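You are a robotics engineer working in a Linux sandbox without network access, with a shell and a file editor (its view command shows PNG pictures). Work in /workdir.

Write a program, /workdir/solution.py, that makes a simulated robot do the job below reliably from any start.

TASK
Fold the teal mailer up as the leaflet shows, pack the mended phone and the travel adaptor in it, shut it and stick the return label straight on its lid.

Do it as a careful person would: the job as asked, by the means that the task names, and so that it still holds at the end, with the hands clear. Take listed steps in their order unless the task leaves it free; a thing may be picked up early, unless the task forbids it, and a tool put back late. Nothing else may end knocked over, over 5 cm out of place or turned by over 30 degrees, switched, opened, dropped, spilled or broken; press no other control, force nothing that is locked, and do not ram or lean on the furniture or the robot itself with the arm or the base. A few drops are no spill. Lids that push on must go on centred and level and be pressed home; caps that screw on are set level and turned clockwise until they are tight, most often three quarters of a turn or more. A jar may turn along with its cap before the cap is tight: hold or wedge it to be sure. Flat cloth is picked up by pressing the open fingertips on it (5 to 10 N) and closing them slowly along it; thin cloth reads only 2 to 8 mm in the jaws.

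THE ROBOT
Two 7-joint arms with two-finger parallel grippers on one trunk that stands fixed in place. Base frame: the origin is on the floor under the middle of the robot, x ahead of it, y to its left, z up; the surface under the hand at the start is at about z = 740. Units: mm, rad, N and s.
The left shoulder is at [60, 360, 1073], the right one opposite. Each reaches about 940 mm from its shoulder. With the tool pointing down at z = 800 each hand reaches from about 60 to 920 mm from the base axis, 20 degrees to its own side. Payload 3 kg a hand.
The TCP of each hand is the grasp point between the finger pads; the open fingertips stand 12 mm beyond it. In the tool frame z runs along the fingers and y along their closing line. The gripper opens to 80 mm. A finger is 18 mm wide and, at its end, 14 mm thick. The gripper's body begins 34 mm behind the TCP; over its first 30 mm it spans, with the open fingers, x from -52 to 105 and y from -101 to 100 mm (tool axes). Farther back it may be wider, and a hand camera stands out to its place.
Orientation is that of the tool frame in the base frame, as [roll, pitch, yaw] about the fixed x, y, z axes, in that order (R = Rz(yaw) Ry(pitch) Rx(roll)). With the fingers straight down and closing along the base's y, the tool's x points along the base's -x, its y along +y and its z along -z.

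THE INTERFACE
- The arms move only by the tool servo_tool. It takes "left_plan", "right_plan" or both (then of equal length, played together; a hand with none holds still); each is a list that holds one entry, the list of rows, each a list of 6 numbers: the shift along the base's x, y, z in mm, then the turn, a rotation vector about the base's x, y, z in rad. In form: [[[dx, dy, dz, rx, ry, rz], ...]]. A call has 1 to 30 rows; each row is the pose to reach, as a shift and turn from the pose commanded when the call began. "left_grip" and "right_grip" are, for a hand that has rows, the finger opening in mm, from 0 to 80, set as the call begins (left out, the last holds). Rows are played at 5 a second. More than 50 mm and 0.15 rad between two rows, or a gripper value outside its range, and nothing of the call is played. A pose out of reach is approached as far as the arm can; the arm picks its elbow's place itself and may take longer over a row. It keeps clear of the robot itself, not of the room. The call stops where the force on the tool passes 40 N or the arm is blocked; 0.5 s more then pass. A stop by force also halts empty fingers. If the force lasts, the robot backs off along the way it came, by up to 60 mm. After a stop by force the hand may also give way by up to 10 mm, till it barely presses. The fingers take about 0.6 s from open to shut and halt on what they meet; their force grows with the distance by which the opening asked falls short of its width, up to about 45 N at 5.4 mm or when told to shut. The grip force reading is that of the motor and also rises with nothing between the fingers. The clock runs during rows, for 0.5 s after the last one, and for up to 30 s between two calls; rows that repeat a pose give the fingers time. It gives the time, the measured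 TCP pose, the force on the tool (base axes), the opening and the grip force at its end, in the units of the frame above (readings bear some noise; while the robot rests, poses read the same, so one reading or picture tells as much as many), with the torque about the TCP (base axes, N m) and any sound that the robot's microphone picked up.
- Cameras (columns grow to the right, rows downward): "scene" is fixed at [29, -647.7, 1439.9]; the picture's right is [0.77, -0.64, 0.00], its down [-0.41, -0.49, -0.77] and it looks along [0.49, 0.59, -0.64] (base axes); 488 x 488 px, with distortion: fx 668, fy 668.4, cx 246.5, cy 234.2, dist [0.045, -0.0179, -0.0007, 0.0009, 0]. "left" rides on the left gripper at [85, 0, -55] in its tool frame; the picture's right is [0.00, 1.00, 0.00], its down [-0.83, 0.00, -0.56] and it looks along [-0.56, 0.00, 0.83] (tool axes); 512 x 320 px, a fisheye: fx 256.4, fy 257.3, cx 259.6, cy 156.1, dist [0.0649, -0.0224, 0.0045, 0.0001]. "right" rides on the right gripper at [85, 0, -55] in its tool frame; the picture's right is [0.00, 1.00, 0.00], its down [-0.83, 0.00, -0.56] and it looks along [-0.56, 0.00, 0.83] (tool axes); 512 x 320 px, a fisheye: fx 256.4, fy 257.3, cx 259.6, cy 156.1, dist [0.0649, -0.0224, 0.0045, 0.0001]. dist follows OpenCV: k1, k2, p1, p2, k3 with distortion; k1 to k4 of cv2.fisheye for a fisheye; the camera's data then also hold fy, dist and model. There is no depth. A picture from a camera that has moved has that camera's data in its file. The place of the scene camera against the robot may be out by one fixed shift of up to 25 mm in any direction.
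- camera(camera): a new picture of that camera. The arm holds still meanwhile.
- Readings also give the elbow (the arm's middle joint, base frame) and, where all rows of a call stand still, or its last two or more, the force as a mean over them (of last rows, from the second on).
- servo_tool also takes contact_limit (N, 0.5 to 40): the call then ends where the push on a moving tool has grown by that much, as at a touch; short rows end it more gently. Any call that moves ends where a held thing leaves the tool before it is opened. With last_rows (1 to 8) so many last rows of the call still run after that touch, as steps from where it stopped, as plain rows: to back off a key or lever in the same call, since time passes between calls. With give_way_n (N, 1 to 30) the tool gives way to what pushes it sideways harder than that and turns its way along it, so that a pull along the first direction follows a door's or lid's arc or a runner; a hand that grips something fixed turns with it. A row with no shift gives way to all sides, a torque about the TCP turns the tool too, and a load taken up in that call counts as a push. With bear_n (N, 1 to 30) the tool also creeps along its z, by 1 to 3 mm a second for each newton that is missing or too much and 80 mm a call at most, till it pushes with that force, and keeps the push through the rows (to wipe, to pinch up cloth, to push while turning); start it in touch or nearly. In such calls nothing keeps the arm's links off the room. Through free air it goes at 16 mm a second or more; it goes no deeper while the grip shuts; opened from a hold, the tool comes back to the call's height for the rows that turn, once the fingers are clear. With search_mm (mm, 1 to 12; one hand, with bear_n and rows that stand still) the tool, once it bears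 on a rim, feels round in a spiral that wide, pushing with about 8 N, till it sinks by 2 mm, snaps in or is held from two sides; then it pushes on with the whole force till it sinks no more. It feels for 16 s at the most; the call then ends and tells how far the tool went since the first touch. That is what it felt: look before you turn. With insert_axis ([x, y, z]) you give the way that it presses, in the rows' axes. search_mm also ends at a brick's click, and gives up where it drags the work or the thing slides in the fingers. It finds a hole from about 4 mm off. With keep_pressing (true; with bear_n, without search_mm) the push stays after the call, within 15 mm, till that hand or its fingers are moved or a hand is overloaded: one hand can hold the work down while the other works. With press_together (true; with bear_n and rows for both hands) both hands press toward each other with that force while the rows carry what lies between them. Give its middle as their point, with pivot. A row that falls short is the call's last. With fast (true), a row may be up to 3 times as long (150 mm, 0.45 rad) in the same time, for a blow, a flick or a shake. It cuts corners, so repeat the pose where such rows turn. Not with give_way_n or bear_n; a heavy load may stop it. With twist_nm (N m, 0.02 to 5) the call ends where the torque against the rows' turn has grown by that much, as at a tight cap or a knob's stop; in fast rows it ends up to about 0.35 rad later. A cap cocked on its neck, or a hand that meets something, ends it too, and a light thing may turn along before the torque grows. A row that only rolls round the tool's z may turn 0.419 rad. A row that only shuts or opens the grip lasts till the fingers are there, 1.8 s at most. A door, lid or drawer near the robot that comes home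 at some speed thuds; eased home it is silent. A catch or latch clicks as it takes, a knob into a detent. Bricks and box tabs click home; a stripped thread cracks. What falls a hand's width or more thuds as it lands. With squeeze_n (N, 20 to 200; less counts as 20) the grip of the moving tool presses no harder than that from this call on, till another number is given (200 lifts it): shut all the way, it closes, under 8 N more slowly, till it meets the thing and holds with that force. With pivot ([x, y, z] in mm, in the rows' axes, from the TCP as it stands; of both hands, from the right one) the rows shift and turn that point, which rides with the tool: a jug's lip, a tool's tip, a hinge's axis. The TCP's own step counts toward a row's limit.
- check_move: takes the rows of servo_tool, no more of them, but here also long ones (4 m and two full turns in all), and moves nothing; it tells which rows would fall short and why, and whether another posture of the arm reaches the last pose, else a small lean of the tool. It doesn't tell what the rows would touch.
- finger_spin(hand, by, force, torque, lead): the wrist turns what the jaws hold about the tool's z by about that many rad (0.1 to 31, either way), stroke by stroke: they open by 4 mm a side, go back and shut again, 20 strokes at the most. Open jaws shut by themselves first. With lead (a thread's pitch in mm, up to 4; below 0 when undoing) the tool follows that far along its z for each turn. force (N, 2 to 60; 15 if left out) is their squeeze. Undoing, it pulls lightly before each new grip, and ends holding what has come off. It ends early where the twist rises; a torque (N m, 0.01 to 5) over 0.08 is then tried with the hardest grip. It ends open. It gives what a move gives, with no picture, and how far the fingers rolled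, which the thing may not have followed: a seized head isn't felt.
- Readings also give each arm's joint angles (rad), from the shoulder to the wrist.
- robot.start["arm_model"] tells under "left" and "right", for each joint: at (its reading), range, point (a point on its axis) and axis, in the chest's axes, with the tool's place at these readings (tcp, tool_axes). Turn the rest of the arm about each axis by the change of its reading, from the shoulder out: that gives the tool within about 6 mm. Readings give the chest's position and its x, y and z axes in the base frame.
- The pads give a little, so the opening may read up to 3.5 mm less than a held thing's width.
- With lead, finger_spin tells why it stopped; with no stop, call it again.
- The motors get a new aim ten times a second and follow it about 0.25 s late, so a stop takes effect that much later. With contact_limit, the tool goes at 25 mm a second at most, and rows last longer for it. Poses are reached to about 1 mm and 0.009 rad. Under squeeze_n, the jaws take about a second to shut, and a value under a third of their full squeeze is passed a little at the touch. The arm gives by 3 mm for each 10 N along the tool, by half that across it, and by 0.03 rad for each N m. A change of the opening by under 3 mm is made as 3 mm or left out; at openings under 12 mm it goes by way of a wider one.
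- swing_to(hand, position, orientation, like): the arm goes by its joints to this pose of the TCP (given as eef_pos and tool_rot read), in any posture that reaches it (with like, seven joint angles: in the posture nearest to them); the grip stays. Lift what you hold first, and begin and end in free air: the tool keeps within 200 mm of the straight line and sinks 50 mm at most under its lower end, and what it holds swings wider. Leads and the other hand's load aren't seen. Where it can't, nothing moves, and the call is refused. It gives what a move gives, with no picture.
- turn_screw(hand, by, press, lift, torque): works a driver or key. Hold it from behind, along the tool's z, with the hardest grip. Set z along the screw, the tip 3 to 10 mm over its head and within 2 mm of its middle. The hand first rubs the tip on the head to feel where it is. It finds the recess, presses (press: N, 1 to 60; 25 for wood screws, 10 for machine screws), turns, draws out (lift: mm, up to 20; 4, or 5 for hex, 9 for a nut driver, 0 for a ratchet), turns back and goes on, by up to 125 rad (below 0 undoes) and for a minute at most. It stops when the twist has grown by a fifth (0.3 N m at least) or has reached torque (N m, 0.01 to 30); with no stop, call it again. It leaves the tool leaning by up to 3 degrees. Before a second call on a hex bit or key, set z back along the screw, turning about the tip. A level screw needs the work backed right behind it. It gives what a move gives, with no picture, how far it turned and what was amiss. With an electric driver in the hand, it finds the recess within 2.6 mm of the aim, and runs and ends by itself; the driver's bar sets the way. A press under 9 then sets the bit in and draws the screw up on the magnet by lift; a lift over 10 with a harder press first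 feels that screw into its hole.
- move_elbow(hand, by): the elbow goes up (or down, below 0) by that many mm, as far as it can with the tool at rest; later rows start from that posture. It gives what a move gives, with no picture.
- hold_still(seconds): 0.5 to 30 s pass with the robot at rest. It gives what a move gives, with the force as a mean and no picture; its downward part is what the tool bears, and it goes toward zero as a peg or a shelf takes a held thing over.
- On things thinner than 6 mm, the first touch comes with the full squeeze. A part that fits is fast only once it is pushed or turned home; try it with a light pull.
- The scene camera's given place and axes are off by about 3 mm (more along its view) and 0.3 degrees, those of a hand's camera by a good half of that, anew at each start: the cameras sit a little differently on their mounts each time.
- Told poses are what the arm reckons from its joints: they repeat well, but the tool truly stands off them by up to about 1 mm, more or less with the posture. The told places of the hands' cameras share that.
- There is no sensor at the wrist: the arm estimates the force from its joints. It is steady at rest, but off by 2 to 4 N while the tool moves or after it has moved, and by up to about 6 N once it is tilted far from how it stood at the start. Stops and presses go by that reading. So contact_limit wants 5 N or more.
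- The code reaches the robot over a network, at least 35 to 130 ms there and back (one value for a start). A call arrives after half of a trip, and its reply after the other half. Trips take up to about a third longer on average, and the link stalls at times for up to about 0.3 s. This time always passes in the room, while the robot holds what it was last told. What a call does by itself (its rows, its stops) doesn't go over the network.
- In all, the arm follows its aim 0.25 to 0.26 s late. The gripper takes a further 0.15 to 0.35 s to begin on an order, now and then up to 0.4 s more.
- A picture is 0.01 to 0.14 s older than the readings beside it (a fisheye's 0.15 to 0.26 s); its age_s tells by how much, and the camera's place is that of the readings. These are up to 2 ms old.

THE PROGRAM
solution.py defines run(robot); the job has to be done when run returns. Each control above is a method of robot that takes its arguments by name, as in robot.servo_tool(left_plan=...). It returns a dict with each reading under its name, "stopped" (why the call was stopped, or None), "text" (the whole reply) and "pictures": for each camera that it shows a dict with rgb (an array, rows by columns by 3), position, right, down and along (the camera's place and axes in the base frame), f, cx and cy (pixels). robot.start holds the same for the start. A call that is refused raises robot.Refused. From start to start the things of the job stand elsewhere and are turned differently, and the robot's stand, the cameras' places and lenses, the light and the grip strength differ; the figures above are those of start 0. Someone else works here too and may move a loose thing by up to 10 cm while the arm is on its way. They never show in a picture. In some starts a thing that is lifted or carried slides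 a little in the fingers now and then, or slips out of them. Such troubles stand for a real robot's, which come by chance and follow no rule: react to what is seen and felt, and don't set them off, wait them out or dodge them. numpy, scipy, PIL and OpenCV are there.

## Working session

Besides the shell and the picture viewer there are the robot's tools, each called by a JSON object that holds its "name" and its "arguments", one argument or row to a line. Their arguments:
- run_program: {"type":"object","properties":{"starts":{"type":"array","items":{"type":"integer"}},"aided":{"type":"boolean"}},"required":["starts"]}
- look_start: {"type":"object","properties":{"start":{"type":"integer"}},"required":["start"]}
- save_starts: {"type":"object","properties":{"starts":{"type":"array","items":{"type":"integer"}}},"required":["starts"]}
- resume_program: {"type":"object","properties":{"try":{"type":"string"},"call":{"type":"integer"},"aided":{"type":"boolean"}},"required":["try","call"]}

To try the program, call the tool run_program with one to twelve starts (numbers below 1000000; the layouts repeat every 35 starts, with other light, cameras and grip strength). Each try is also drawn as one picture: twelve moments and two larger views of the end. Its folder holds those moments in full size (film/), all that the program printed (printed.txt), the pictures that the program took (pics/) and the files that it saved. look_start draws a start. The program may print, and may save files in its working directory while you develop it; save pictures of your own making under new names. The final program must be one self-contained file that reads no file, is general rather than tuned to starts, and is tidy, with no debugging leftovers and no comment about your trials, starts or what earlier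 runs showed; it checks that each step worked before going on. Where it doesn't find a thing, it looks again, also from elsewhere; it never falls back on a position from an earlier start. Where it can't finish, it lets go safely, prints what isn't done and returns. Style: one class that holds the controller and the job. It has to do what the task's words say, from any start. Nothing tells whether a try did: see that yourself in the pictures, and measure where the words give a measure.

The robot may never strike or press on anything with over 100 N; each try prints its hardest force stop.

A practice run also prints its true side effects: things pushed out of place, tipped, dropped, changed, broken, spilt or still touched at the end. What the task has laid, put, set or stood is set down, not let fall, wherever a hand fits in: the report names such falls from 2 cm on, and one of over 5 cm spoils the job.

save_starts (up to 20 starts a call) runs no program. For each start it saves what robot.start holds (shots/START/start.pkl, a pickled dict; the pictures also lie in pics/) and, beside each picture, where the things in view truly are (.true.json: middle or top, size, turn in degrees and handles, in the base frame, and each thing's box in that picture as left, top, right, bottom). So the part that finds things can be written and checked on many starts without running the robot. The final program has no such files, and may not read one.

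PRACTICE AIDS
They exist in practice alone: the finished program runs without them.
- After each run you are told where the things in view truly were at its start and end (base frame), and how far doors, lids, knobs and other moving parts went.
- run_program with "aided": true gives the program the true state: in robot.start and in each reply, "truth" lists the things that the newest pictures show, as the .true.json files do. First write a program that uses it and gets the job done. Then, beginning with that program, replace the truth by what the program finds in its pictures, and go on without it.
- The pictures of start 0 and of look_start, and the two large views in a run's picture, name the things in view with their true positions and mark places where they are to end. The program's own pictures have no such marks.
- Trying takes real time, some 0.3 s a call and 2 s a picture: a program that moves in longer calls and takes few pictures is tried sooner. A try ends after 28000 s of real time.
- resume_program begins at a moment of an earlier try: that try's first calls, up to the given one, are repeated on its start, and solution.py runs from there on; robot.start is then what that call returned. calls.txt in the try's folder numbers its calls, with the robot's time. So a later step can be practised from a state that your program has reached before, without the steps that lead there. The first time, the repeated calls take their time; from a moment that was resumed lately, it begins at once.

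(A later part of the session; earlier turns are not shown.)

{"name": "run_program", "arguments": {
  "starts": [10516,10500,10502,10503,10505,10509,10512,10518,10521,10524,10528,10531]
}}

```text
start 10516: the program ran to its end; ended at 1202 s after 762 calls; force stops 3, the hardest at 52 N; side effects: none; picture: runs/164_start10516/film.png
truly, at the start (base frame, mm): teal mailer middle [552.0, 136.0, 741.0], turned -78.0 degrees; mended phone middle [670.0, 473.0, 748.0], turned 72.0 degrees; teal mailer inside top [556.0, 137.0, 743.0], turned -78.0 degrees; travel adaptor middle [674.0, 359.0, 751.0], turned -48.0 degrees; return label middle [719.0, -178.0, 815.0], turned -65.0 degrees; teal mailer right inner wall middle [590.0, -49.0, 741.0], turned to -0.0 degrees (shut 90.0, open 0.0); teal mailer right wall top middle [584.0, -16.0, 741.0], turned to -0.0 degrees (shut 90.0, open 0.0); teal mailer left inner wall middle [513.0, 321.0, 741.0], turned to -0.0 degrees (shut 90.0, open 0.0); teal mailer left wall top middle [520.0, 288.0, 741.0], turned to -0.0 degrees (shut 90.0, open 0.0); teal mailer left front ear middle [450.0, 225.0, 741.0], turned to -0.0 degrees (shut 90.0, open 0.0); teal mailer right outer wall middle [576.0, 19.0, 741.0], turned to -0.0 degrees (shut 90.0, open 0.0); teal mailer left outer wall middle [527.0, 253.0, 741.0], turned to -0.0 degrees (shut 90.0, open 0.0); teal mailer right front ear middle [494.0, 14.0, 741.0], turned to -0.0 degrees (shut 90.0, open 0.0); label feeder middle [765.0, -156.0, 777.0], turned -65.0 degrees; teal mailer right back ear middle [654.0, 47.0, 741.0], turned to 0.0 degrees (shut 90.0, open 0.0); teal mailer left back ear middle [610.0, 258.0, 741.0], turned to 0.0 degrees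 (shut 90.0, open 0.0)
truly, at the end (base frame, mm): teal mailer middle [538.0, 172.0, 741.0], turned -94.0 degrees; return label middle [537.0, 154.0, 804.0], turned -94.0 degrees; teal mailer left wall top middle [544.0, 257.0, 804.0], turned to 91.6 degrees (shut 90.0, open 0.0); teal mailer left outer wall middle [544.0, 260.0, 773.0], turned to 89.6 degrees (shut 90.0, open 0.0); teal mailer left lid wing middle [545.0, 249.0, 779.0], turned to 90.5 degrees (shut 90.0, open 0.0); teal mailer left inner wall middle [543.0, 253.0, 774.0], turned to 87.8 degrees (shut 90.0, open 0.0); teal mailer lid middle [538.0, 172.0, 802.0], turned to 91.5 degrees (shut 90.0, open 0.0); teal mailer front wall middle [486.0, 176.0, 773.0], turned to 89.2 degrees (shut 90.0, open 0.0); teal mailer tuck flap middle [489.0, 175.0, 772.0], turned to 88.1 degrees (shut 90.0, open 0.0); teal mailer back wall middle [589.0, 169.0, 773.0], turned to 91.2 degrees (shut 90.0, open 0.0); label feeder middle [765.0, -156.0, 777.0], turned -65.0 degrees; laptop disk middle [568.0, -475.0, 797.0], turned 0.0 degrees; teal mailer right wall top middle [532.0, 87.0, 805.0], turned to 89.5 degrees (shut 90.0, open 0.0); drive stand middle [568.0, -475.0, 754.0], turned 0.0 degrees; teal mailer right lid wing middle [534.0, 95.0, 779.0], turned to 90.0 degrees (shut 90.0, open 0.0); teal mailer right inner wall middle [532.0, 91.0, 774.0], turned to 89.8 degrees (shut 90.0, open 0.0)
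truly, parts that move: teal mailer right inner wall turns from 90 (shut) to 0 (open) degrees: -0 at the start, -0 to 111 on the way, 89.8 at the end; teal mailer right wall top turns from 90 (shut) to 0 (open) degrees: -0 at the start, -0 to 92.6 on the way, 89.5 at the end; teal mailer left inner wall turns from 90 (shut) to 0 (open) degrees: -0 at the start, -0 to 111.7 on the way, 87.8 at the end; teal mailer left wall top turns from 90 (shut) to 0 (open) degrees: -0 at the start, -0.1 to 99.3 on the way, 91.6 at the end; teal mailer left front ear turns from 90 (shut) to 0 (open) degrees: -0 at the start, -0 to 148.2 on the way, 89.4 at the end; teal mailer right outer wall turns from 90 (shut) to 0 (open) degrees: -0 at the start, -0.3 to 90.4 on the way, 89.6 at the end; teal mailer left outer wall turns from 90 (shut) to 0 (open) degrees: -0 at the start, -0 to 90.4 on the way, 89.6 at the end; teal mailer right front ear turns from 90 (shut) to 0 (open) degrees: -0 at the start, -0.9 to 136 on the way, 89.4 at the end
The mailer is folded, packed, shut and labelled.

start 10500: the program ran to its end; ended at 1156 s after 774 calls; force stops 0; side effects: none; picture: runs/164_start10500/film.png
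truly, at the start (base frame, mm): teal mailer middle [532.0, -63.0, 741.0], turned -57.0 degrees; mended phone middle [590.0, 217.0, 748.0], turned 65.0 degrees; teal mailer inside top [535.0, -61.0, 743.0], turned -57.0 degrees; travel adaptor middle [414.0, 291.0, 751.0], turned 74.0 degrees; return label middle [414.0, -383.0, 815.0], turned -66.0 degrees; teal mailer right front ear middle [523.0, -198.0, 741.0], turned to -0.0 degrees (shut 90.0, open 0.0); label feeder middle [460.0, -362.0, 777.0], turned -66.0 degrees; teal mailer right outer wall middle [598.0, -164.0, 741.0], turned to -0.0 degrees (shut 90.0, open 0.0); teal mailer right wall top middle [617.0, -193.0, 741.0], turned to -0.0 degrees (shut 90.0, open 0.0); teal mailer right inner wall middle [636.0, -221.0, 741.0], turned to -0.0 degrees (shut 90.0, open 0.0); teal mailer front wall middle [463.0, -109.0, 741.0], turned to 0.0 degrees (shut 90.0, open 0.0); teal mailer right back ear middle [659.0, -109.0, 741.0], turned to 0.0 degrees (shut 90.0, open 0.0); teal mailer left inner wall middle [428.0, 94.0, 741.0], turned to -0.0 degrees (shut 90.0, open 0.0); teal mailer left wall top middle [447.0, 66.0, 741.0], turned to -0.0 degrees (shut 90.0, open 0.0); teal mailer left back ear middle [541.0, 71.0, 741.0], turned to 0.0 degrees (shut 90.0, open 0.0); teal mailer back wall middle [601.0, -18.0, 741.0], turned to -0.0 degrees (shut 90.0, open 0.0)
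truly, at the end (base frame, mm): teal mailer middle [530.0, 74.0, 741.0], turned -92.0 degrees; return label middle [529.0, 54.0, 804.0], turned -91.0 degrees; label feeder middle [459.0, -363.0, 777.0], turned -66.0 degrees; teal mailer left wall top middle [532.0, 159.0, 804.0], turned to 91.2 degrees (shut 90.0, open 0.0); teal mailer left outer wall middle [532.0, 163.0, 773.0], turned to 89.6 degrees (shut 90.0, open 0.0); teal mailer left lid wing middle [533.0, 151.0, 779.0], turned to 90.5 degrees (shut 90.0, open 0.0); teal mailer left inner wall middle [532.0, 156.0, 774.0], turned to 88.1 degrees (shut 90.0, open 0.0); teal mailer left front ear middle [503.0, 160.0, 772.0], turned to 89.4 degrees (shut 90.0, open 0.0); teal mailer right wall top middle [527.0, -11.0, 804.0], turned to 92.0 degrees (shut 90.0, open 0.0); teal mailer lid middle [530.0, 74.0, 802.0], turned to 91.5 degrees (shut 90.0, open 0.0); teal mailer right outer wall middle [527.0, -14.0, 773.0], turned to 89.6 degrees (shut 90.0, open 0.0); teal mailer right lid wing middle [529.0, -3.0, 779.0], turned to 90.0 degrees (shut 90.0, open 0.0); teal mailer right inner wall middle [527.0, -7.0, 774.0], turned to 87.4 degrees (shut 90.0, open 0.0); teal mailer back wall middle [580.0, 73.0, 773.0], turned to 91.2 degrees (shut 90.0, open 0.0); teal mailer front wall middle [478.0, 76.0, 773.0], turned to 89.2 degrees (shut 90.0, open 0.0); teal mailer tuck flap middle [481.0, 76.0, 772.0], turned to 88.1 degrees (shut 90.0, open 0.0)
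truly, parts that move: teal mailer right front ear turns from 90 (shut) to 0 (open) degrees: -0 at the start, -0.4 to 135.9 on the way, 89.4 at the end; teal mailer right outer wall turns from 90 (shut) to 0 (open) degrees: -0 at the start, -1.5 to 90.4 on the way, 89.6 at the end; teal mailer right wall top turns from 90 (shut) to 0 (open) degrees: -0 at the start, -0 to 99 on the way, 92 at the end; teal mailer right inner wall turns from 90 (shut) to 0 (open) degrees: -0 at the start, -0 to 112.3 on the way, 87.4 at the end; teal mailer front wall turns from 90 (shut) to 0 (open) degrees: 0 at the start, -1.7 to 123.2 on the way, 89.2 at the end; teal mailer right back ear turns from 90 (shut) to 0 (open) degrees: 0 at the start, -1.4 to 144.6 on the way, 89.5 at the end; teal mailer left inner wall turns from 90 (shut) to 0 (open) degrees: -0 at the start, -0 to 108.9 on the way, 88.1 at the end; teal mailer left wall top turns from 90 (shut) to 0 (open) degrees: -0 at the start, -0 to 99.4 on the way, 91.2 at the end
The mailer is folded, packed, shut and labelled.

start 10502: the program ran to its end; ended at 1201 s after 788 calls; force stops 1, the hardest at 55 N; side effects: none; picture: runs/164_start10502/film.png
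truly, at the start (base frame, mm): teal mailer middle [641.0, 75.0, 741.0], turned 173.0 degrees; mended phone middle [602.0, 456.0, 748.0], turned 102.0 degrees; teal mailer inside top [641.0, 71.0, 743.0], turned 173.0 degrees; travel adaptor middle [751.0, 308.0, 751.0], turned -15.0 degrees; return label middle [608.0, -263.0, 815.0], turned -122.0 degrees; teal mailer right lid wing middle [522.0, -76.0, 741.0], turned to 0.0 degrees (shut 90.0, open 0.0); teal mailer tuck flap middle [612.0, -166.0, 741.0], turned to -0.0 degrees (shut 90.0, open 0.0); teal mailer lid middle [622.0, -89.0, 741.0], turned to -0.0 degrees (shut 90.0, open 0.0); teal mailer right back ear middle [525.0, 7.0, 741.0], turned to 0.0 degrees (shut 90.0, open 0.0); teal mailer back wall middle [631.0, -8.0, 741.0], turned to -0.0 degrees (shut 90.0, open 0.0); label feeder middle [651.0, -290.0, 777.0], turned -122.0 degrees; teal mailer left lid wing middle [721.0, -100.0, 741.0], turned to 0.0 degrees (shut 90.0, open 0.0); teal mailer right outer wall middle [522.0, 89.0, 741.0], turned to -0.0 degrees (shut 90.0, open 0.0); teal mailer right wall top middle [487.0, 93.0, 741.0], turned to -0.0 degrees (shut 90.0, open 0.0); teal mailer right inner wall middle [454.0, 97.0, 741.0], turned to -0.0 degrees (shut 90.0, open 0.0); teal mailer left back ear middle [738.0, -19.0, 741.0], turned to 0.0 degrees (shut 90.0, open 0.0)
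truly, at the end (base frame, mm): teal mailer middle [528.0, 74.0, 741.0], turned -92.0 degrees; return label middle [528.0, 55.0, 804.0], turned -92.0 degrees; label feeder middle [651.0, -290.0, 777.0], turned -123.0 degrees; teal mailer left wall top middle [532.0, 159.0, 805.0], turned to 89.7 degrees (shut 90.0, open 0.0); teal mailer left outer wall middle [532.0, 162.0, 773.0], turned to 89.6 degrees (shut 90.0, open 0.0); teal mailer left lid wing middle [533.0, 151.0, 779.0], turned to 90.5 degrees (shut 90.0, open 0.0); teal mailer left inner wall middle [531.0, 155.0, 774.0], turned to 89.7 degrees (shut 90.0, open 0.0); teal mailer left front ear middle [502.0, 160.0, 772.0], turned to 89.4 degrees (shut 90.0, open 0.0); teal mailer right wall top middle [525.0, -11.0, 805.0], turned to 89.7 degrees (shut 90.0, open 0.0); teal mailer lid middle [529.0, 74.0, 802.0], turned to 91.5 degrees (shut 90.0, open 0.0); laptop disk middle [568.0, -525.0, 797.0], turned 0.0 degrees; teal mailer right outer wall middle [525.0, -15.0, 773.0], turned to 89.6 degrees (shut 90.0, open 0.0); teal mailer right inner wall middle [525.0, -7.0, 774.0], turned to 89.7 degrees (shut 90.0, open 0.0); teal mailer right lid wing middle [527.0, -3.0, 779.0], turned to 90.0 degrees (shut 90.0, open 0.0); teal mailer back wall middle [579.0, 72.0, 773.0], turned to 91.2 degrees (shut 90.0, open 0.0); teal mailer front wall middle [477.0, 76.0, 773.0], turned to 89.2 degrees (shut 90.0, open 0.0)
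truly, parts that move: teal mailer right lid wing turns from 90 (shut) to 0 (open) degrees: 0 at the start, -13.7 to 172 on the way, 90 at the end; teal mailer tuck flap turns from 90 (shut) to 0 (open) degrees: -0 at the start, -0 to 125.3 on the way, 88.1 at the end; teal mailer lid turns from 90 (shut) to 0 (open) degrees: -0 at the start, -65.5 to 91.5 on the way, 91.5 at the end; teal mailer right back ear turns from 90 (shut) to 0 (open) degrees: 0 at the start, -1.2 to 145.3 on the way, 89.5 at the end; teal mailer back wall turns from 90 (shut) to 0 (open) degrees: -0 at the start, -0.3 to 137.7 on the way, 91.2 at the end; teal mailer left lid wing turns from 90 (shut) to 0 (open) degrees: 0 at the start, -14.5 to 172 on the way, 90.5 at the end; teal mailer right outer wall turns from 90 (shut) to 0 (open) degrees: -0 at the start, -1.6 to 90.2 on the way, 89.6 at the end; teal mailer right wall top turns from 90 (shut) to 0 (open) degrees: -0 at the start, -0.1 to 90 on the way, 89.7 at the end
The mailer is folded, packed, shut and labelled.

start 10503: the program ran to its end; ended at 1239 s after 774 calls; force stops 1, the hardest at 40 N; side effects: none; picture: runs/164_start10503/film.png
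truly, at the start (base frame, mm): teal mailer middle [554.0, -30.0, 741.0], turned -59.0 degrees; mended phone middle [822.0, 317.0, 748.0], turned 156.0 degrees; teal mailer inside top [557.0, -27.0, 743.0], turned -59.0 degrees; travel adaptor middle [475.0, 297.0, 751.0], turned -22.0 degrees; return label middle [673.0, -296.0, 815.0], turned -97.0 degrees; teal mailer left lid wing middle [643.0, 141.0, 741.0], turned to 0.0 degrees (shut 90.0, open 0.0); teal mailer right wall top middle [633.0, -162.0, 741.0], turned to -0.0 degrees (shut 90.0, open 0.0); teal mailer right outer wall middle [616.0, -132.0, 741.0], turned to -0.0 degrees (shut 90.0, open 0.0); teal mailer right inner wall middle [651.0, -191.0, 741.0], turned to -0.0 degrees (shut 90.0, open 0.0); teal mailer right front ear middle [539.0, -164.0, 741.0], turned to -0.0 degrees (shut 90.0, open 0.0); teal mailer right back ear middle [679.0, -80.0, 741.0], turned to 0.0 degrees (shut 90.0, open 0.0); label feeder middle [723.0, -302.0, 777.0], turned -97.0 degrees; teal mailer left back ear middle [569.0, 105.0, 741.0], turned to 0.0 degrees (shut 90.0, open 0.0); teal mailer left inner wall middle [457.0, 132.0, 741.0], turned to -0.0 degrees (shut 90.0, open 0.0); teal mailer left wall top middle [474.0, 103.0, 741.0], turned to -0.0 degrees (shut 90.0, open 0.0); teal mailer front wall middle [483.0, -72.0, 741.0], turned to 0.0 degrees (shut 90.0, open 0.0)
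truly, at the end (base frame, mm): teal mailer middle [531.0, 73.0, 741.0], turned -91.0 degrees; return label middle [530.0, 54.0, 804.0], turned -91.0 degrees; teal mailer left wall top middle [533.0, 158.0, 805.0], turned to 89.4 degrees (shut 90.0, open 0.0); teal mailer left outer wall middle [533.0, 161.0, 773.0], turned to 89.6 degrees (shut 90.0, open 0.0); teal mailer left lid wing middle [535.0, 149.0, 779.0], turned to 90.1 degrees (shut 90.0, open 0.0); teal mailer left inner wall middle [533.0, 154.0, 774.0], turned to 90.0 degrees (shut 90.0, open 0.0); teal mailer left front ear middle [504.0, 158.0, 772.0], turned to 89.4 degrees (shut 90.0, open 0.0); label feeder middle [723.0, -301.0, 777.0], turned -97.0 degrees; teal mailer right wall top middle [529.0, -13.0, 804.0], turned to 90.5 degrees (shut 90.0, open 0.0); teal mailer lid middle [532.0, 73.0, 802.0], turned to 91.5 degrees (shut 90.0, open 0.0); teal mailer right outer wall middle [529.0, -16.0, 773.0], turned to 89.6 degrees (shut 90.0, open 0.0); teal mailer right inner wall middle [529.0, -9.0, 774.0], turned to 88.8 degrees (shut 90.0, open 0.0); teal mailer right lid wing middle [531.0, -4.0, 779.0], turned to 90.2 degrees (shut 90.0, open 0.0); teal mailer back wall middle [582.0, 71.0, 773.0], turned to 91.2 degrees (shut 90.0, open 0.0); teal mailer front wall middle [479.0, 74.0, 773.0], turned to 89.2 degrees (shut 90.0, open 0.0); teal mailer tuck flap middle [482.0, 74.0, 772.0], turned to 88.1 degrees (shut 90.0, open 0.0)
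truly, parts that move: teal mailer left lid wing turns from 90 (shut) to 0 (open) degrees: 0 at the start, -13.7 to 172 on the way, 90.1 at the end; teal mailer right wall top turns from 90 (shut) to 0 (open) degrees: -0 at the start, -0 to 99.4 on the way, 90.5 at the end; teal mailer right outer wall turns from 90 (shut) to 0 (open) degrees: -0 at the start, -1.8 to 90.4 on the way, 89.6 at the end; teal mailer right inner wall turns from 90 (shut) to 0 (open) degrees: -0 at the start, -0 to 108.4 on the way, 88.8 at the end; teal mailer right front ear turns from 90 (shut) to 0 (open) degrees: -0 at the start, -0.2 to 138.4 on the way, 89.4 at the end; teal mailer right back ear turns from 90 (shut) to 0 (open) degrees: 0 at the start, -0.9 to 143.5 on the way, 89.5 at the end; teal mailer left back ear turns from 90 (shut) to 0 (open) degrees: 0 at the start, -0.3 to 143.7 on the way, 89.5 at the end; teal mailer left inner wall turns from 90 (shut) to 0 (open) degrees: -0 at the start, -0 to 109.6 on the way, 90 at the end
The mailer is folded, packed, shut and labelled.

start 10505: the program ran to its end; ended at 1199 s after 781 calls; force stops 1, the hardest at 53 N; side effects: none; picture: runs/164_start10505/film.png
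truly, at the start (base frame, mm): teal mailer middle [574.0, -74.0, 741.0], turned -124.0 degrees; mended phone middle [592.0, 206.0, 748.0], turned -99.0 degrees; teal mailer inside top [578.0, -77.0, 743.0], turned -124.0 degrees; travel adaptor middle [720.0, 185.0, 751.0], turned -52.0 degrees; return label middle [720.0, -391.0, 815.0], turned -55.0 degrees; teal mailer right wall top middle [487.0, -202.0, 741.0], turned to -0.0 degrees (shut 90.0, open 0.0); teal mailer right outer wall middle [507.0, -174.0, 741.0], turned to -0.0 degrees (shut 90.0, open 0.0); teal mailer left front ear middle [568.0, 60.0, 741.0], turned to -0.0 degrees (shut 90.0, open 0.0); teal mailer right inner wall middle [468.0, -230.0, 741.0], turned to -0.0 degrees (shut 90.0, open 0.0); teal mailer right back ear middle [581.0, -209.0, 741.0], turned to 0.0 degrees (shut 90.0, open 0.0); teal mailer right front ear middle [447.0, -117.0, 741.0], turned to -0.0 degrees (shut 90.0, open 0.0); teal mailer left inner wall middle [681.0, 82.0, 741.0], turned to -0.0 degrees (shut 90.0, open 0.0); teal mailer left wall top middle [662.0, 54.0, 741.0], turned to -0.0 degrees (shut 90.0, open 0.0); teal mailer back wall middle [643.0, -121.0, 741.0], turned to -0.0 degrees (shut 90.0, open 0.0); teal mailer front wall middle [506.0, -28.0, 741.0], turned to 0.0 degrees (shut 90.0, open 0.0); teal mailer right lid wing middle [654.0, -250.0, 741.0], turned to 0.0 degrees (shut 90.0, open 0.0)
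truly, at the end (base frame, mm): teal mailer middle [530.0, 77.0, 741.0], turned -93.0 degrees; return label middle [528.0, 60.0, 804.0], turned -93.0 degrees; teal mailer left wall top middle [534.0, 162.0, 805.0], turned to 89.3 degrees (shut 90.0, open 0.0); teal mailer left outer wall middle [534.0, 165.0, 773.0], turned to 89.6 degrees (shut 90.0, open 0.0); teal mailer left lid wing middle [535.0, 154.0, 779.0], turned to 90.4 degrees (shut 90.0, open 0.0); teal mailer left inner wall middle [534.0, 158.0, 774.0], turned to 90.0 degrees (shut 90.0, open 0.0); teal mailer left front ear middle [505.0, 163.0, 772.0], turned to 89.4 degrees (shut 90.0, open 0.0); teal mailer right wall top middle [526.0, -8.0, 805.0], turned to 89.9 degrees (shut 90.0, open 0.0); teal mailer lid middle [530.0, 77.0, 802.0], turned to 91.5 degrees (shut 90.0, open 0.0); label feeder middle [761.0, -361.0, 777.0], turned -55.0 degrees; teal mailer right outer wall middle [526.0, -12.0, 773.0], turned to 89.6 degrees (shut 90.0, open 0.0); teal mailer right inner wall middle [526.0, -4.0, 774.0], turned to 89.5 degrees (shut 90.0, open 0.0); teal mailer right lid wing middle [528.0, 0.0, 779.0], turned to 90.2 degrees (shut 90.0, open 0.0); teal mailer front wall middle [478.0, 79.0, 773.0], turned to 89.2 degrees (shut 90.0, open 0.0); teal mailer tuck flap middle [481.0, 79.0, 772.0], turned to 88.1 degrees (shut 90.0, open 0.0); teal mailer back wall middle [581.0, 75.0, 773.0], turned to 91.2 degrees (shut 90.0, open 0.0)
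truly, parts that move: teal mailer right wall top turns from 90 (shut) to 0 (open) degrees: -0 at the start, -0.2 to 90.5 on the way, 89.9 at the end; teal mailer right outer wall turns from 90 (shut) to 0 (open) degrees: -0 at the start, -1.6 to 90.4 on the way, 89.6 at the end; teal mailer left front ear turns from 90 (shut) to 0 (open) degrees: -0 at the start, -0.2 to 150.7 on the way, 89.4 at the end; teal mailer right inner wall turns from 90 (shut) to 0 (open) degrees: -0 at the start, -0.1 to 111.9 on the way, 89.5 at the end; teal mailer right back ear turns from 90 (shut) to 0 (open) degrees: 0 at the start, -1.2 to 144.7 on the way, 89.5 at the end; teal mailer right front ear turns from 90 (shut) to 0 (open) degrees: -0 at the start, -0 to 139.1 on the way, 89.4 at the end; teal mailer left inner wall turns from 90 (shut) to 0 (open) degrees: -0 at the start, -0 to 110.2 on the way, 90 at the end; teal mailer left wall top turns from 90 (shut) to 0 (open) degrees: -0 at the start, -0 to 99.2 on the way, 89.3 at the end
The mailer is folded, packed, shut and labelled.

start 10509: the program ran to its end; ended at 802 s after 521 calls; force stops 1, the hardest at 51 N; side effects: none; picture: runs/164_start10509/film.png
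truly, at the start (base frame, mm): teal mailer middle [658.0, -114.0, 741.0], turned -125.0 degrees; mended phone middle [674.0, 173.0, 748.0], turned -125.0 degrees; teal mailer inside top [662.0, -117.0, 743.0], turned -125.0 degrees; travel adaptor middle [529.0, 161.0, 751.0], turned -106.0 degrees; return label middle [605.0, -345.0, 815.0], turned -121.0 degrees; label feeder middle [649.0, -371.0, 777.0], turned -121.0 degrees; teal mailer right inner wall middle [551.0, -270.0, 741.0], turned to -0.0 degrees (shut 90.0, open 0.0); teal mailer right wall top middle [571.0, -242.0, 741.0], turned to -0.0 degrees (shut 90.0, open 0.0); teal mailer right outer wall middle [590.0, -213.0, 741.0], turned to -0.0 degrees (shut 90.0, open 0.0); teal mailer right back ear middle [665.0, -249.0, 741.0], turned to 0.0 degrees (shut 90.0, open 0.0); teal mailer right front ear middle [530.0, -157.0, 741.0], turned to -0.0 degrees (shut 90.0, open 0.0); teal mailer left front ear middle [652.0, 21.0, 741.0], turned to -0.0 degrees (shut 90.0, open 0.0); teal mailer right lid wing middle [737.0, -290.0, 741.0], turned to 0.0 degrees (shut 90.0, open 0.0); teal mailer left inner wall middle [765.0, 41.0, 741.0], turned to -0.0 degrees (shut 90.0, open 0.0); teal mailer left wall top middle [746.0, 13.0, 741.0], turned to -0.0 degrees (shut 90.0, open 0.0); teal mailer back wall middle [727.0, -161.0, 741.0], turned to -0.0 degrees (shut 90.0, open 0.0)
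truly, at the end (base frame, mm): teal mailer middle [559.0, 149.0, 742.0], turned -98.0 degrees; mended phone middle [795.0, 378.0, 748.0], turned -90.0 degrees; teal mailer inside top [563.0, 148.0, 743.0], turned -98.0 degrees; travel adaptor middle [673.0, 387.0, 751.0], turned -91.0 degrees; return label middle [605.0, -345.0, 815.0], turned -121.0 degrees; teal mailer tuck flap middle [653.0, 135.0, 927.0], turned to 0.4 degrees (shut 90.0, open 0.0); teal mailer right lid wing middle [622.0, 38.0, 851.0], turned to -3.4 degrees (shut 90.0, open 0.0); teal mailer right inner wall middle [544.0, 48.0, 807.0], turned to 50.2 degrees (shut 90.0, open 0.0); teal mailer lid middle [635.0, 137.0, 851.0], turned to -0.8 degrees (shut 90.0, open 0.0); teal mailer right wall top middle [540.0, 19.0, 791.0], turned to 57.9 degrees (shut 90.0, open 0.0); teal mailer left lid wing middle [650.0, 236.0, 851.0], turned to -0.2 degrees (shut 90.0, open 0.0); teal mailer right front ear middle [486.0, 69.0, 778.0], turned to 78.6 degrees (shut 90.0, open 0.0); teal mailer left front ear middle [512.0, 249.0, 777.0], turned to 69.6 degrees (shut 90.0, open 0.0); teal mailer right back ear middle [582.0, 57.0, 776.0], turned to 85.1 degrees (shut 90.0, open 0.0); teal mailer right outer wall middle [543.0, 40.0, 765.0], turned to 46.8 degrees (shut 90.0, open 0.0); teal mailer left back ear middle [608.0, 232.0, 776.0], turned to 77.1 degrees (shut 90.0, open 0.0)
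truly, parts that move: teal mailer right inner wall turns from 90 (shut) to 0 (open) degrees: -0 at the start, -0.1 to 103.8 on the way, 50.2 at the end; teal mailer right wall top turns from 90 (shut) to 0 (open) degrees: -0 at the start, -0.1 to 99 on the way, 57.9 at the end; teal mailer right outer wall turns from 90 (shut) to 0 (open) degrees: -0 at the start, -1.5 to 90.4 on the way, 46.8 at the end; teal mailer right back ear turns from 90 (shut) to 0 (open) degrees: 0 at the start, -1.6 to 146.1 on the way, 85.1 at the end; teal mailer right front ear turns from 90 (shut) to 0 (open) degrees: -0 at the start, -1.2 to 135.2 on the way, 78.6 at the end; teal mailer left front ear turns from 90 (shut) to 0 (open) degrees: -0 at the start, -0.4 to 144.8 on the way, 69.6 at the end; teal mailer right lid wing turns from 90 (shut) to 0 (open) degrees: 0 at the start, -15 to 0.4 on the way, -3.4 at the end; teal mailer left inner wall turns from 90 (shut) to 0 (open) degrees: -0 at the start, -0 to 0.1 on the way, 0.1 at the end
Trouble while trying to lock the right wall: a pose is out of reach
Trouble while trying to lock the right wall: the mailer does not look as it should
Trouble while trying to lock the right wall: stopped in row 6 (right hand): the force on the tool passed its limit at 51 N (the readings are from after the stop); the commanded pose is now the measured one
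Not done: lock the right wall, lock the left wall, open the lid wide, pack the phone, pack the adaptor, fold the left wing, fold the right wing, tuck the flap in, press the lid home, stick the label on

start 10512: the program ran to its end; ended at 1157 s after 760 calls; force stops 1, the hardest at 56 N; side effects: none; picture: runs/164_start10512/film.png
truly, at the start (base frame, mm): teal mailer middle [488.0, 53.0, 741.0], turned -80.0 degrees; mended phone middle [695.0, 410.0, 748.0], turned 159.0 degrees; teal mailer inside top [492.0, 54.0, 743.0], turned -80.0 degrees; travel adaptor middle [565.0, 344.0, 751.0], turned 178.0 degrees; return label middle [672.0, -184.0, 815.0], turned -115.0 degrees; label feeder middle [719.0, -206.0, 777.0], turned -115.0 degrees; teal mailer right inner wall middle [522.0, -133.0, 741.0], turned to -0.0 degrees (shut 90.0, open 0.0); teal mailer left inner wall middle [455.0, 239.0, 741.0], turned to -0.0 degrees (shut 90.0, open 0.0); teal mailer right wall top middle [516.0, -100.0, 741.0], turned to -0.0 degrees (shut 90.0, open 0.0); teal mailer right outer wall middle [510.0, -65.0, 741.0], turned to -0.0 degrees (shut 90.0, open 0.0); teal mailer right back ear middle [588.0, -38.0, 741.0], turned to 0.0 degrees (shut 90.0, open 0.0); teal mailer left wall top middle [461.0, 205.0, 741.0], turned to -0.0 degrees (shut 90.0, open 0.0); teal mailer right front ear middle [427.0, -68.0, 741.0], turned to -0.0 degrees (shut 90.0, open 0.0); teal mailer right lid wing middle [668.0, -16.0, 741.0], turned to 0.0 degrees (shut 90.0, open 0.0); teal mailer left back ear middle [549.0, 173.0, 741.0], turned to 0.0 degrees (shut 90.0, open 0.0); teal mailer left outer wall middle [467.0, 171.0, 741.0], turned to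 -0.0 degrees (shut 90.0, open 0.0)
truly, at the end (base frame, mm): teal mailer middle [531.0, 137.0, 741.0], turned -91.0 degrees; return label middle [530.0, 120.0, 804.0], turned -92.0 degrees; teal mailer left wall top middle [533.0, 223.0, 805.0], turned to 88.9 degrees (shut 90.0, open 0.0); teal mailer left outer wall middle [533.0, 226.0, 773.0], turned to 89.6 degrees (shut 90.0, open 0.0); teal mailer left lid wing middle [534.0, 214.0, 779.0], turned to 91.2 degrees (shut 90.0, open 0.0); teal mailer left inner wall middle [533.0, 219.0, 774.0], turned to 90.5 degrees (shut 90.0, open 0.0); label feeder middle [718.0, -205.0, 777.0], turned -114.0 degrees; teal mailer lid middle [531.0, 137.0, 802.0], turned to 91.5 degrees (shut 90.0, open 0.0); teal mailer back wall middle [581.0, 136.0, 773.0], turned to 91.2 degrees (shut 90.0, open 0.0); teal mailer front wall middle [479.0, 139.0, 773.0], turned to 89.2 degrees (shut 90.0, open 0.0); teal mailer tuck flap middle [482.0, 139.0, 772.0], turned to 88.1 degrees (shut 90.0, open 0.0); teal mailer right wall top middle [529.0, 52.0, 805.0], turned to 90.3 degrees (shut 90.0, open 0.0); teal mailer right outer wall middle [529.0, 49.0, 773.0], turned to 89.6 degrees (shut 90.0, open 0.0); laptop disk middle [568.0, -525.0, 797.0], turned 0.0 degrees; teal mailer right inner wall middle [529.0, 56.0, 774.0], turned to 89.0 degrees (shut 90.0, open 0.0); teal mailer right lid wing middle [530.0, 60.0, 779.0], turned to 89.9 degrees (shut 90.0, open 0.0)
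truly, parts that move: teal mailer right inner wall turns from 90 (shut) to 0 (open) degrees: -0 at the start, -0 to 110.8 on the way, 89 at the end; teal mailer left inner wall turns from 90 (shut) to 0 (open) degrees: -0 at the start, -0 to 108.9 on the way, 90.5 at the end; teal mailer right wall top turns from 90 (shut) to 0 (open) degrees: -0 at the start, -0 to 99.5 on the way, 90.3 at the end; teal mailer right outer wall turns from 90 (shut) to 0 (open) degrees: -0 at the start, -1.5 to 90.4 on the way, 89.6 at the end; teal mailer right back ear turns from 90 (shut) to 0 (open) degrees: 0 at the start, -0.4 to 142.7 on the way, 89.5 at the end; teal mailer left wall top turns from 90 (shut) to 0 (open) degrees: -0 at the start, -0 to 99.4 on the way, 88.9 at the end; teal mailer right front ear turns from 90 (shut) to 0 (open) degrees: -0 at the start, -0.7 to 133.3 on the way, 89.4 at the end; teal mailer right lid wing turns from 90 (shut) to 0 (open) degrees: 0 at the start, -15.3 to 172 on the way, 89.9 at the end
The mailer is folded, packed, shut and labelled.

start 10518: the program ran to its end; ended at 1278 s after 784 calls; force stops 0; side effects: none; picture: runs/164_start10518/film.png
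truly, at the start (base frame, mm): teal mailer middle [627.0, 129.0, 741.0], turned -161.0 degrees; mended phone middle [738.0, 386.0, 748.0], turned -52.0 degrees; teal mailer inside top [628.0, 126.0, 743.0], turned -161.0 degrees; travel adaptor middle [432.0, 356.0, 751.0], turned -173.0 degrees; return label middle [591.0, -208.0, 815.0], turned -98.0 degrees; label feeder middle [642.0, -215.0, 777.0], turned -98.0 degrees; teal mailer tuck flap middle [707.0, -99.0, 741.0], turned to -0.0 degrees (shut 90.0, open 0.0); teal mailer lid middle [681.0, -26.0, 741.0], turned to -0.0 degrees (shut 90.0, open 0.0); teal mailer right lid wing middle [587.0, -59.0, 741.0], turned to 0.0 degrees (shut 90.0, open 0.0); teal mailer left lid wing middle [776.0, 8.0, 741.0], turned to 0.0 degrees (shut 90.0, open 0.0); teal mailer back wall middle [654.0, 51.0, 741.0], turned to -0.0 degrees (shut 90.0, open 0.0); teal mailer right back ear middle [552.0, 17.0, 741.0], turned to 0.0 degrees (shut 90.0, open 0.0); teal mailer front wall middle [599.0, 207.0, 741.0], turned to 0.0 degrees (shut 90.0, open 0.0); teal mailer right front ear middle [498.0, 171.0, 741.0], turned to -0.0 degrees (shut 90.0, open 0.0); teal mailer left back ear middle [755.0, 88.0, 741.0], turned to 0.0 degrees (shut 90.0, open 0.0); teal mailer left front ear middle [701.0, 242.0, 741.0], turned to -0.0 degrees (shut 90.0, open 0.0)
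truly, at the end (base frame, mm): teal mailer middle [526.0, 106.0, 741.0], turned -91.0 degrees; return label middle [522.0, 88.0, 804.0], turned -91.0 degrees; label feeder middle [642.0, -215.0, 777.0], turned -98.0 degrees; teal mailer left wall top middle [527.0, 191.0, 805.0], turned to 88.9 degrees (shut 90.0, open 0.0); teal mailer left outer wall middle [527.0, 195.0, 773.0], turned to 89.6 degrees (shut 90.0, open 0.0); teal mailer left lid wing middle [528.0, 183.0, 779.0], turned to 90.8 degrees (shut 90.0, open 0.0); teal mailer left inner wall middle [527.0, 188.0, 774.0], turned to 90.5 degrees (shut 90.0, open 0.0); teal mailer lid middle [526.0, 106.0, 802.0], turned to 91.5 degrees (shut 90.0, open 0.0); teal mailer right wall top middle [524.0, 21.0, 804.0], turned to 91.6 degrees (shut 90.0, open 0.0); teal mailer back wall middle [576.0, 105.0, 773.0], turned to 91.2 degrees (shut 90.0, open 0.0); teal mailer tuck flap middle [477.0, 107.0, 772.0], turned to 88.1 degrees (shut 90.0, open 0.0); teal mailer front wall middle [474.0, 107.0, 773.0], turned to 89.2 degrees (shut 90.0, open 0.0); teal mailer right outer wall middle [524.0, 18.0, 773.0], turned to 89.6 degrees (shut 90.0, open 0.0); laptop disk middle [568.0, -525.0, 797.0], turned 0.0 degrees; teal mailer right inner wall middle [524.0, 25.0, 774.0], turned to 87.7 degrees (shut 90.0, open 0.0); teal mailer right lid wing middle [526.0, 29.0, 779.0], turned to 90.2 degrees (shut 90.0, open 0.0)
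truly, parts that move: teal mailer tuck flap turns from 90 (shut) to 0 (open) degrees: -0 at the start, -0 to 124.1 on the way, 88.1 at the end; teal mailer lid turns from 90 (shut) to 0 (open) degrees: -0 at the start, -65.6 to 91.5 on the way, 91.5 at the end; teal mailer right lid wing turns from 90 (shut) to 0 (open) degrees: 0 at the start, -14.5 to 172 on the way, 90.2 at the end; teal mailer left lid wing turns from 90 (shut) to 0 (open) degrees: 0 at the start, -14.3 to 172 on the way, 90.8 at the end; teal mailer back wall turns from 90 (shut) to 0 (open) degrees: -0 at the start, -0 to 137 on the way, 91.2 at the end; teal mailer right back ear turns from 90 (shut) to 0 (open) degrees: 0 at the start, -0.3 to 144.8 on the way, 89.5 at the end; teal mailer front wall turns from 90 (shut) to 0 (open) degrees: 0 at the start, 0 to 122.9 on the way, 89.2 at the end; teal mailer right front ear turns from 90 (shut) to 0 (open) degrees: -0 at the start, -0.3 to 137.6 on the way, 89.4 at the end
The mailer is folded, packed, shut and labelled.

start 10521: the program ran to its end; ended at 1204 s after 808 calls; force stops 2, the hardest at 56 N; side effects: none; picture: runs/164_start10521/film.png
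truly, at the start (base frame, mm): teal mailer middle [559.0, 129.0, 741.0], turned 122.0 degrees; mended phone middle [621.0, 339.0, 748.0], turned -28.0 degrees; teal mailer inside top [556.0, 127.0, 743.0], turned 122.0 degrees; travel adaptor middle [745.0, 147.0, 751.0], turned 94.0 degrees; return label middle [478.0, -394.0, 815.0], turned -60.0 degrees; teal mailer left back ear middle [547.0, -5.0, 741.0], turned to 0.0 degrees (shut 90.0, open 0.0); teal mailer left inner wall middle [659.0, -31.0, 741.0], turned to -0.0 degrees (shut 90.0, open 0.0); teal mailer left lid wing middle [473.0, -43.0, 741.0], turned to 0.0 degrees (shut 90.0, open 0.0); teal mailer left wall top middle [641.0, -2.0, 741.0], turned to -0.0 degrees (shut 90.0, open 0.0); teal mailer right wall top middle [477.0, 261.0, 741.0], turned to -0.0 degrees (shut 90.0, open 0.0); teal mailer right outer wall middle [495.0, 231.0, 741.0], turned to -0.0 degrees (shut 90.0, open 0.0); teal mailer right front ear middle [571.0, 264.0, 741.0], turned to -0.0 degrees (shut 90.0, open 0.0); teal mailer right inner wall middle [459.0, 289.0, 741.0], turned to -0.0 degrees (shut 90.0, open 0.0); teal mailer left outer wall middle [623.0, 28.0, 741.0], turned to -0.0 degrees (shut 90.0, open 0.0); teal mailer right back ear middle [433.0, 177.0, 741.0], turned to 0.0 degrees (shut 90.0, open 0.0); teal mailer front wall middle [629.0, 173.0, 741.0], turned to 0.0 degrees (shut 90.0, open 0.0)
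truly, at the end (base frame, mm): teal mailer middle [530.0, 72.0, 741.0], turned -91.0 degrees; return label middle [526.0, 55.0, 804.0], turned -92.0 degrees; label feeder middle [521.0, -369.0, 777.0], turned -60.0 degrees; teal mailer left wall top middle [532.0, 158.0, 805.0], turned to 90.1 degrees (shut 90.0, open 0.0); teal mailer left outer wall middle [532.0, 161.0, 773.0], turned to 89.6 degrees (shut 90.0, open 0.0); teal mailer left lid wing middle [533.0, 149.0, 779.0], turned to 91.2 degrees (shut 90.0, open 0.0); teal mailer left inner wall middle [532.0, 154.0, 774.0], turned to 89.2 degrees (shut 90.0, open 0.0); teal mailer left front ear middle [503.0, 158.0, 772.0], turned to 89.4 degrees (shut 90.0, open 0.0); teal mailer right wall top middle [528.0, -13.0, 805.0], turned to 90.2 degrees (shut 90.0, open 0.0); teal mailer lid middle [530.0, 72.0, 802.0], turned to 91.5 degrees (shut 90.0, open 0.0); teal mailer right outer wall middle [528.0, -16.0, 773.0], turned to 89.6 degrees (shut 90.0, open 0.0); teal mailer right lid wing middle [530.0, -5.0, 779.0], turned to 89.7 degrees (shut 90.0, open 0.0); teal mailer right inner wall middle [528.0, -9.0, 774.0], turned to 89.2 degrees (shut 90.0, open 0.0); teal mailer back wall middle [581.0, 71.0, 773.0], turned to 91.2 degrees (shut 90.0, open 0.0); teal mailer front wall middle [478.0, 74.0, 773.0], turned to 89.2 degrees (shut 90.0, open 0.0); teal mailer tuck flap middle [481.0, 73.0, 772.0], turned to 88.1 degrees (shut 90.0, open 0.0)
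truly, parts that move: teal mailer left back ear turns from 90 (shut) to 0 (open) degrees: 0 at the start, 0 to 144.2 on the way, 89.5 at the end; teal mailer left inner wall turns from 90 (shut) to 0 (open) degrees: -0 at the start, -0 to 110.3 on the way, 89.2 at the end; teal mailer left lid wing turns from 90 (shut) to 0 (open) degrees: 0 at the start, -14 to 172 on the way, 91.2 at the end; teal mailer left wall top turns from 90 (shut) to 0 (open) degrees: -0 at the start, -0.1 to 99.4 on the way, 90.1 at the end; teal mailer right wall top turns from 90 (shut) to 0 (open) degrees: -0 at the start, -0 to 90.7 on the way, 90.2 at the end; teal mailer right outer wall turns from 90 (shut) to 0 (open) degrees: -0 at the start, -1.7 to 90.4 on the way, 89.6 at the end; teal mailer right front ear turns from 90 (shut) to 0 (open) degrees: -0 at the start, -0.4 to 136.6 on the way, 89.4 at the end; teal mailer right inner wall turns from 90 (shut) to 0 (open) degrees: -0 at the start, -0 to 110.7 on the way, 89.2 at the end
The mailer is folded, packed, shut and labelled.

start 10524: the program ran to its end; ended at 1048 s after 764 calls; force stops 1, the hardest at 45 N; side effects: none; picture: runs/164_start10524/film.png
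truly, at the start (base frame, mm): teal mailer middle [448.0, 14.0, 741.0], turned -108.0 degrees; mended phone middle [617.0, 235.0, 748.0], turned -118.0 degrees; teal mailer inside top [452.0, 13.0, 743.0], turned -108.0 degrees; travel adaptor middle [721.0, 362.0, 751.0], turned -3.0 degrees; return label middle [626.0, -360.0, 815.0], turned -86.0 degrees; label feeder middle [677.0, -357.0, 777.0], turned -86.0 degrees; teal mailer right lid wing middle [574.0, -132.0, 741.0], turned to 0.0 degrees (shut 90.0, open 0.0); teal mailer tuck flap middle [679.0, -60.0, 741.0], turned to -0.0 degrees (shut 90.0, open 0.0); teal mailer lid middle [605.0, -36.0, 741.0], turned to -0.0 degrees (shut 90.0, open 0.0); teal mailer right back ear middle [493.0, -113.0, 741.0], turned to 0.0 degrees (shut 90.0, open 0.0); teal mailer left inner wall middle [506.0, 194.0, 741.0], turned to -0.0 degrees (shut 90.0, open 0.0); teal mailer left wall top middle [496.0, 161.0, 741.0], turned to -0.0 degrees (shut 90.0, open 0.0); teal mailer left outer wall middle [485.0, 128.0, 741.0], turned to -0.0 degrees (shut 90.0, open 0.0); teal mailer back wall middle [527.0, -12.0, 741.0], turned to -0.0 degrees (shut 90.0, open 0.0); teal mailer left front ear middle [403.0, 141.0, 741.0], turned to -0.0 degrees (shut 90.0, open 0.0); teal mailer left back ear middle [559.0, 91.0, 741.0], turned to 0.0 degrees (shut 90.0, open 0.0)
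truly, at the end (base frame, mm): teal mailer middle [530.0, 76.0, 741.0], turned -90.0 degrees; mended phone middle [532.0, 82.0, 751.0], turned 180.0 degrees; teal mailer inside top [534.0, 76.0, 743.0], turned -90.0 degrees; travel adaptor middle [544.0, 254.0, 761.0], turned 101.0 degrees; return label middle [626.0, -360.0, 815.0], turned -86.0 degrees; teal mailer tuck flap middle [670.0, 76.0, 897.0], turned to 0.1 degrees (shut 90.0, open 0.0); teal mailer lid middle [616.0, 76.0, 841.0], turned to -43.2 degrees (shut 90.0, open 0.0); teal mailer left lid wing middle [616.0, 176.0, 840.0], turned to -0.6 degrees (shut 90.0, open 0.0); teal mailer right wall top middle [530.0, -9.0, 805.0], turned to 89.8 degrees (shut 90.0, open 0.0); teal mailer right lid wing middle [617.0, -24.0, 840.0], turned to -1.2 degrees (shut 90.0, open 0.0); teal mailer left wall top middle [530.0, 161.0, 804.0], turned to 91.8 degrees (shut 90.0, open 0.0); teal mailer front wall middle [478.0, 76.0, 773.0], turned to 90.3 degrees (shut 90.0, open 0.0); teal mailer right inner wall middle [530.0, -5.0, 774.0], turned to 89.5 degrees (shut 90.0, open 0.0); teal mailer right outer wall middle [530.0, -12.0, 773.0], turned to 89.6 degrees (shut 90.0, open 0.0); teal mailer back wall middle [581.0, 76.0, 773.0], turned to 89.5 degrees (shut 90.0, open 0.0); teal mailer left inner wall middle [530.0, 158.0, 774.0], turned to 87.6 degrees (shut 90.0, open 0.0)
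truly, parts that move: teal mailer right lid wing turns from 90 (shut) to 0 (open) degrees: 0 at the start, -13.7 to 0.3 on the way, -1.2 at the end; teal mailer tuck flap turns from 90 (shut) to 0 (open) degrees: -0 at the start, -0 to 0.1 on the way, 0.1 at the end; teal mailer lid turns from 90 (shut) to 0 (open) degrees: -0 at the start, -44.8 to 4.7 on the way, -43.2 at the end; teal mailer right back ear turns from 90 (shut) to 0 (open) degrees: 0 at the start, -1.2 to 146.9 on the way, 89.4 at the end; teal mailer left inner wall turns from 90 (shut) to 0 (open) degrees: -0 at the start, -0.1 to 109.9 on the way, 87.6 at the end; teal mailer left wall top turns from 90 (shut) to 0 (open) degrees: -0 at the start, -0 to 99.3 on the way, 91.8 at the end; teal mailer left outer wall turns from 90 (shut) to 0 (open) degrees: -0 at the start, -0 to 90.4 on the way, 89.6 at the end; teal mailer back wall turns from 90 (shut) to 0 (open) degrees: -0 at the start, -0 to 137.8 on the way, 89.5 at the end
Trouble while trying to pack the adaptor: the adaptor is not to be seen
Trouble while trying to pack the adaptor: the adaptor could not be gripped
Trouble while trying to pack the adaptor: the adaptor is not to be seen
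Not done: pack the adaptor, fold the left wing, fold the right wing, tuck the flap in, press the lid home, stick the label on

start 10528: the program ran to its end; ended at 1243 s after 808 calls; force stops 2, the hardest at 54 N; side effects: none; picture: runs/164_start10528/film.png
truly, at the start (base frame, mm): teal mailer middle [587.0, 8.0, 741.0], turned -19.0 degrees; mended phone middle [800.0, 267.0, 748.0], turned 174.0 degrees; teal mailer inside top [588.0, 12.0, 743.0], turned -19.0 degrees; travel adaptor middle [445.0, 183.0, 751.0], turned 131.0 degrees; return label middle [537.0, -401.0, 815.0], turned -51.0 degrees; teal mailer tuck flap middle [666.0, 237.0, 741.0], turned to -0.0 degrees (shut 90.0, open 0.0); teal mailer left lid wing middle [546.0, 196.0, 741.0], turned to 0.0 degrees (shut 90.0, open 0.0); teal mailer lid middle [641.0, 164.0, 741.0], turned to -0.0 degrees (shut 90.0, open 0.0); teal mailer front wall middle [560.0, -70.0, 741.0], turned to 0.0 degrees (shut 90.0, open 0.0); label feeder middle [577.0, -368.0, 777.0], turned -51.0 degrees; teal mailer right front ear middle [662.0, -104.0, 741.0], turned to -0.0 degrees (shut 90.0, open 0.0); teal mailer left back ear middle [512.0, 121.0, 741.0], turned to 0.0 degrees (shut 90.0, open 0.0); teal mailer back wall middle [614.0, 87.0, 741.0], turned to -0.0 degrees (shut 90.0, open 0.0); teal mailer left front ear middle [458.0, -34.0, 741.0], turned to -0.0 degrees (shut 90.0, open 0.0); teal mailer right lid wing middle [735.0, 131.0, 741.0], turned to 0.0 degrees (shut 90.0, open 0.0); teal mailer right outer wall middle [700.0, -31.0, 741.0], turned to -0.0 degrees (shut 90.0, open 0.0)
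truly, at the end (base frame, mm): teal mailer middle [532.0, 70.0, 741.0], turned -91.0 degrees; return label middle [531.0, 50.0, 804.0], turned -92.0 degrees; label feeder middle [575.0, -368.0, 777.0], turned -51.0 degrees; teal mailer left wall top middle [534.0, 155.0, 804.0], turned to 93.5 degrees (shut 90.0, open 0.0); teal mailer left outer wall middle [534.0, 158.0, 773.0], turned to 89.6 degrees (shut 90.0, open 0.0); teal mailer left lid wing middle [535.0, 146.0, 779.0], turned to 92.2 degrees (shut 90.0, open 0.0); teal mailer left inner wall middle [534.0, 151.0, 773.0], turned to 85.8 degrees (shut 90.0, open 0.0); teal mailer right wall top middle [530.0, -15.0, 805.0], turned to 90.0 degrees (shut 90.0, open 0.0); teal mailer lid middle [532.0, 70.0, 802.0], turned to 91.5 degrees (shut 90.0, open 0.0); teal mailer right outer wall middle [530.0, -19.0, 773.0], turned to 89.6 degrees (shut 90.0, open 0.0); teal mailer right inner wall middle [530.0, -12.0, 774.0], turned to 89.3 degrees (shut 90.0, open 0.0); teal mailer right lid wing middle [532.0, -7.0, 779.0], turned to 90.3 degrees (shut 90.0, open 0.0); teal mailer back wall middle [583.0, 69.0, 773.0], turned to 91.2 degrees (shut 90.0, open 0.0); teal mailer front wall middle [480.0, 71.0, 773.0], turned to 89.2 degrees (shut 90.0, open 0.0); teal mailer tuck flap middle [483.0, 71.0, 772.0], turned to 88.1 degrees (shut 90.0, open 0.0); laptop disk middle [568.0, -575.0, 797.0], turned 0.0 degrees
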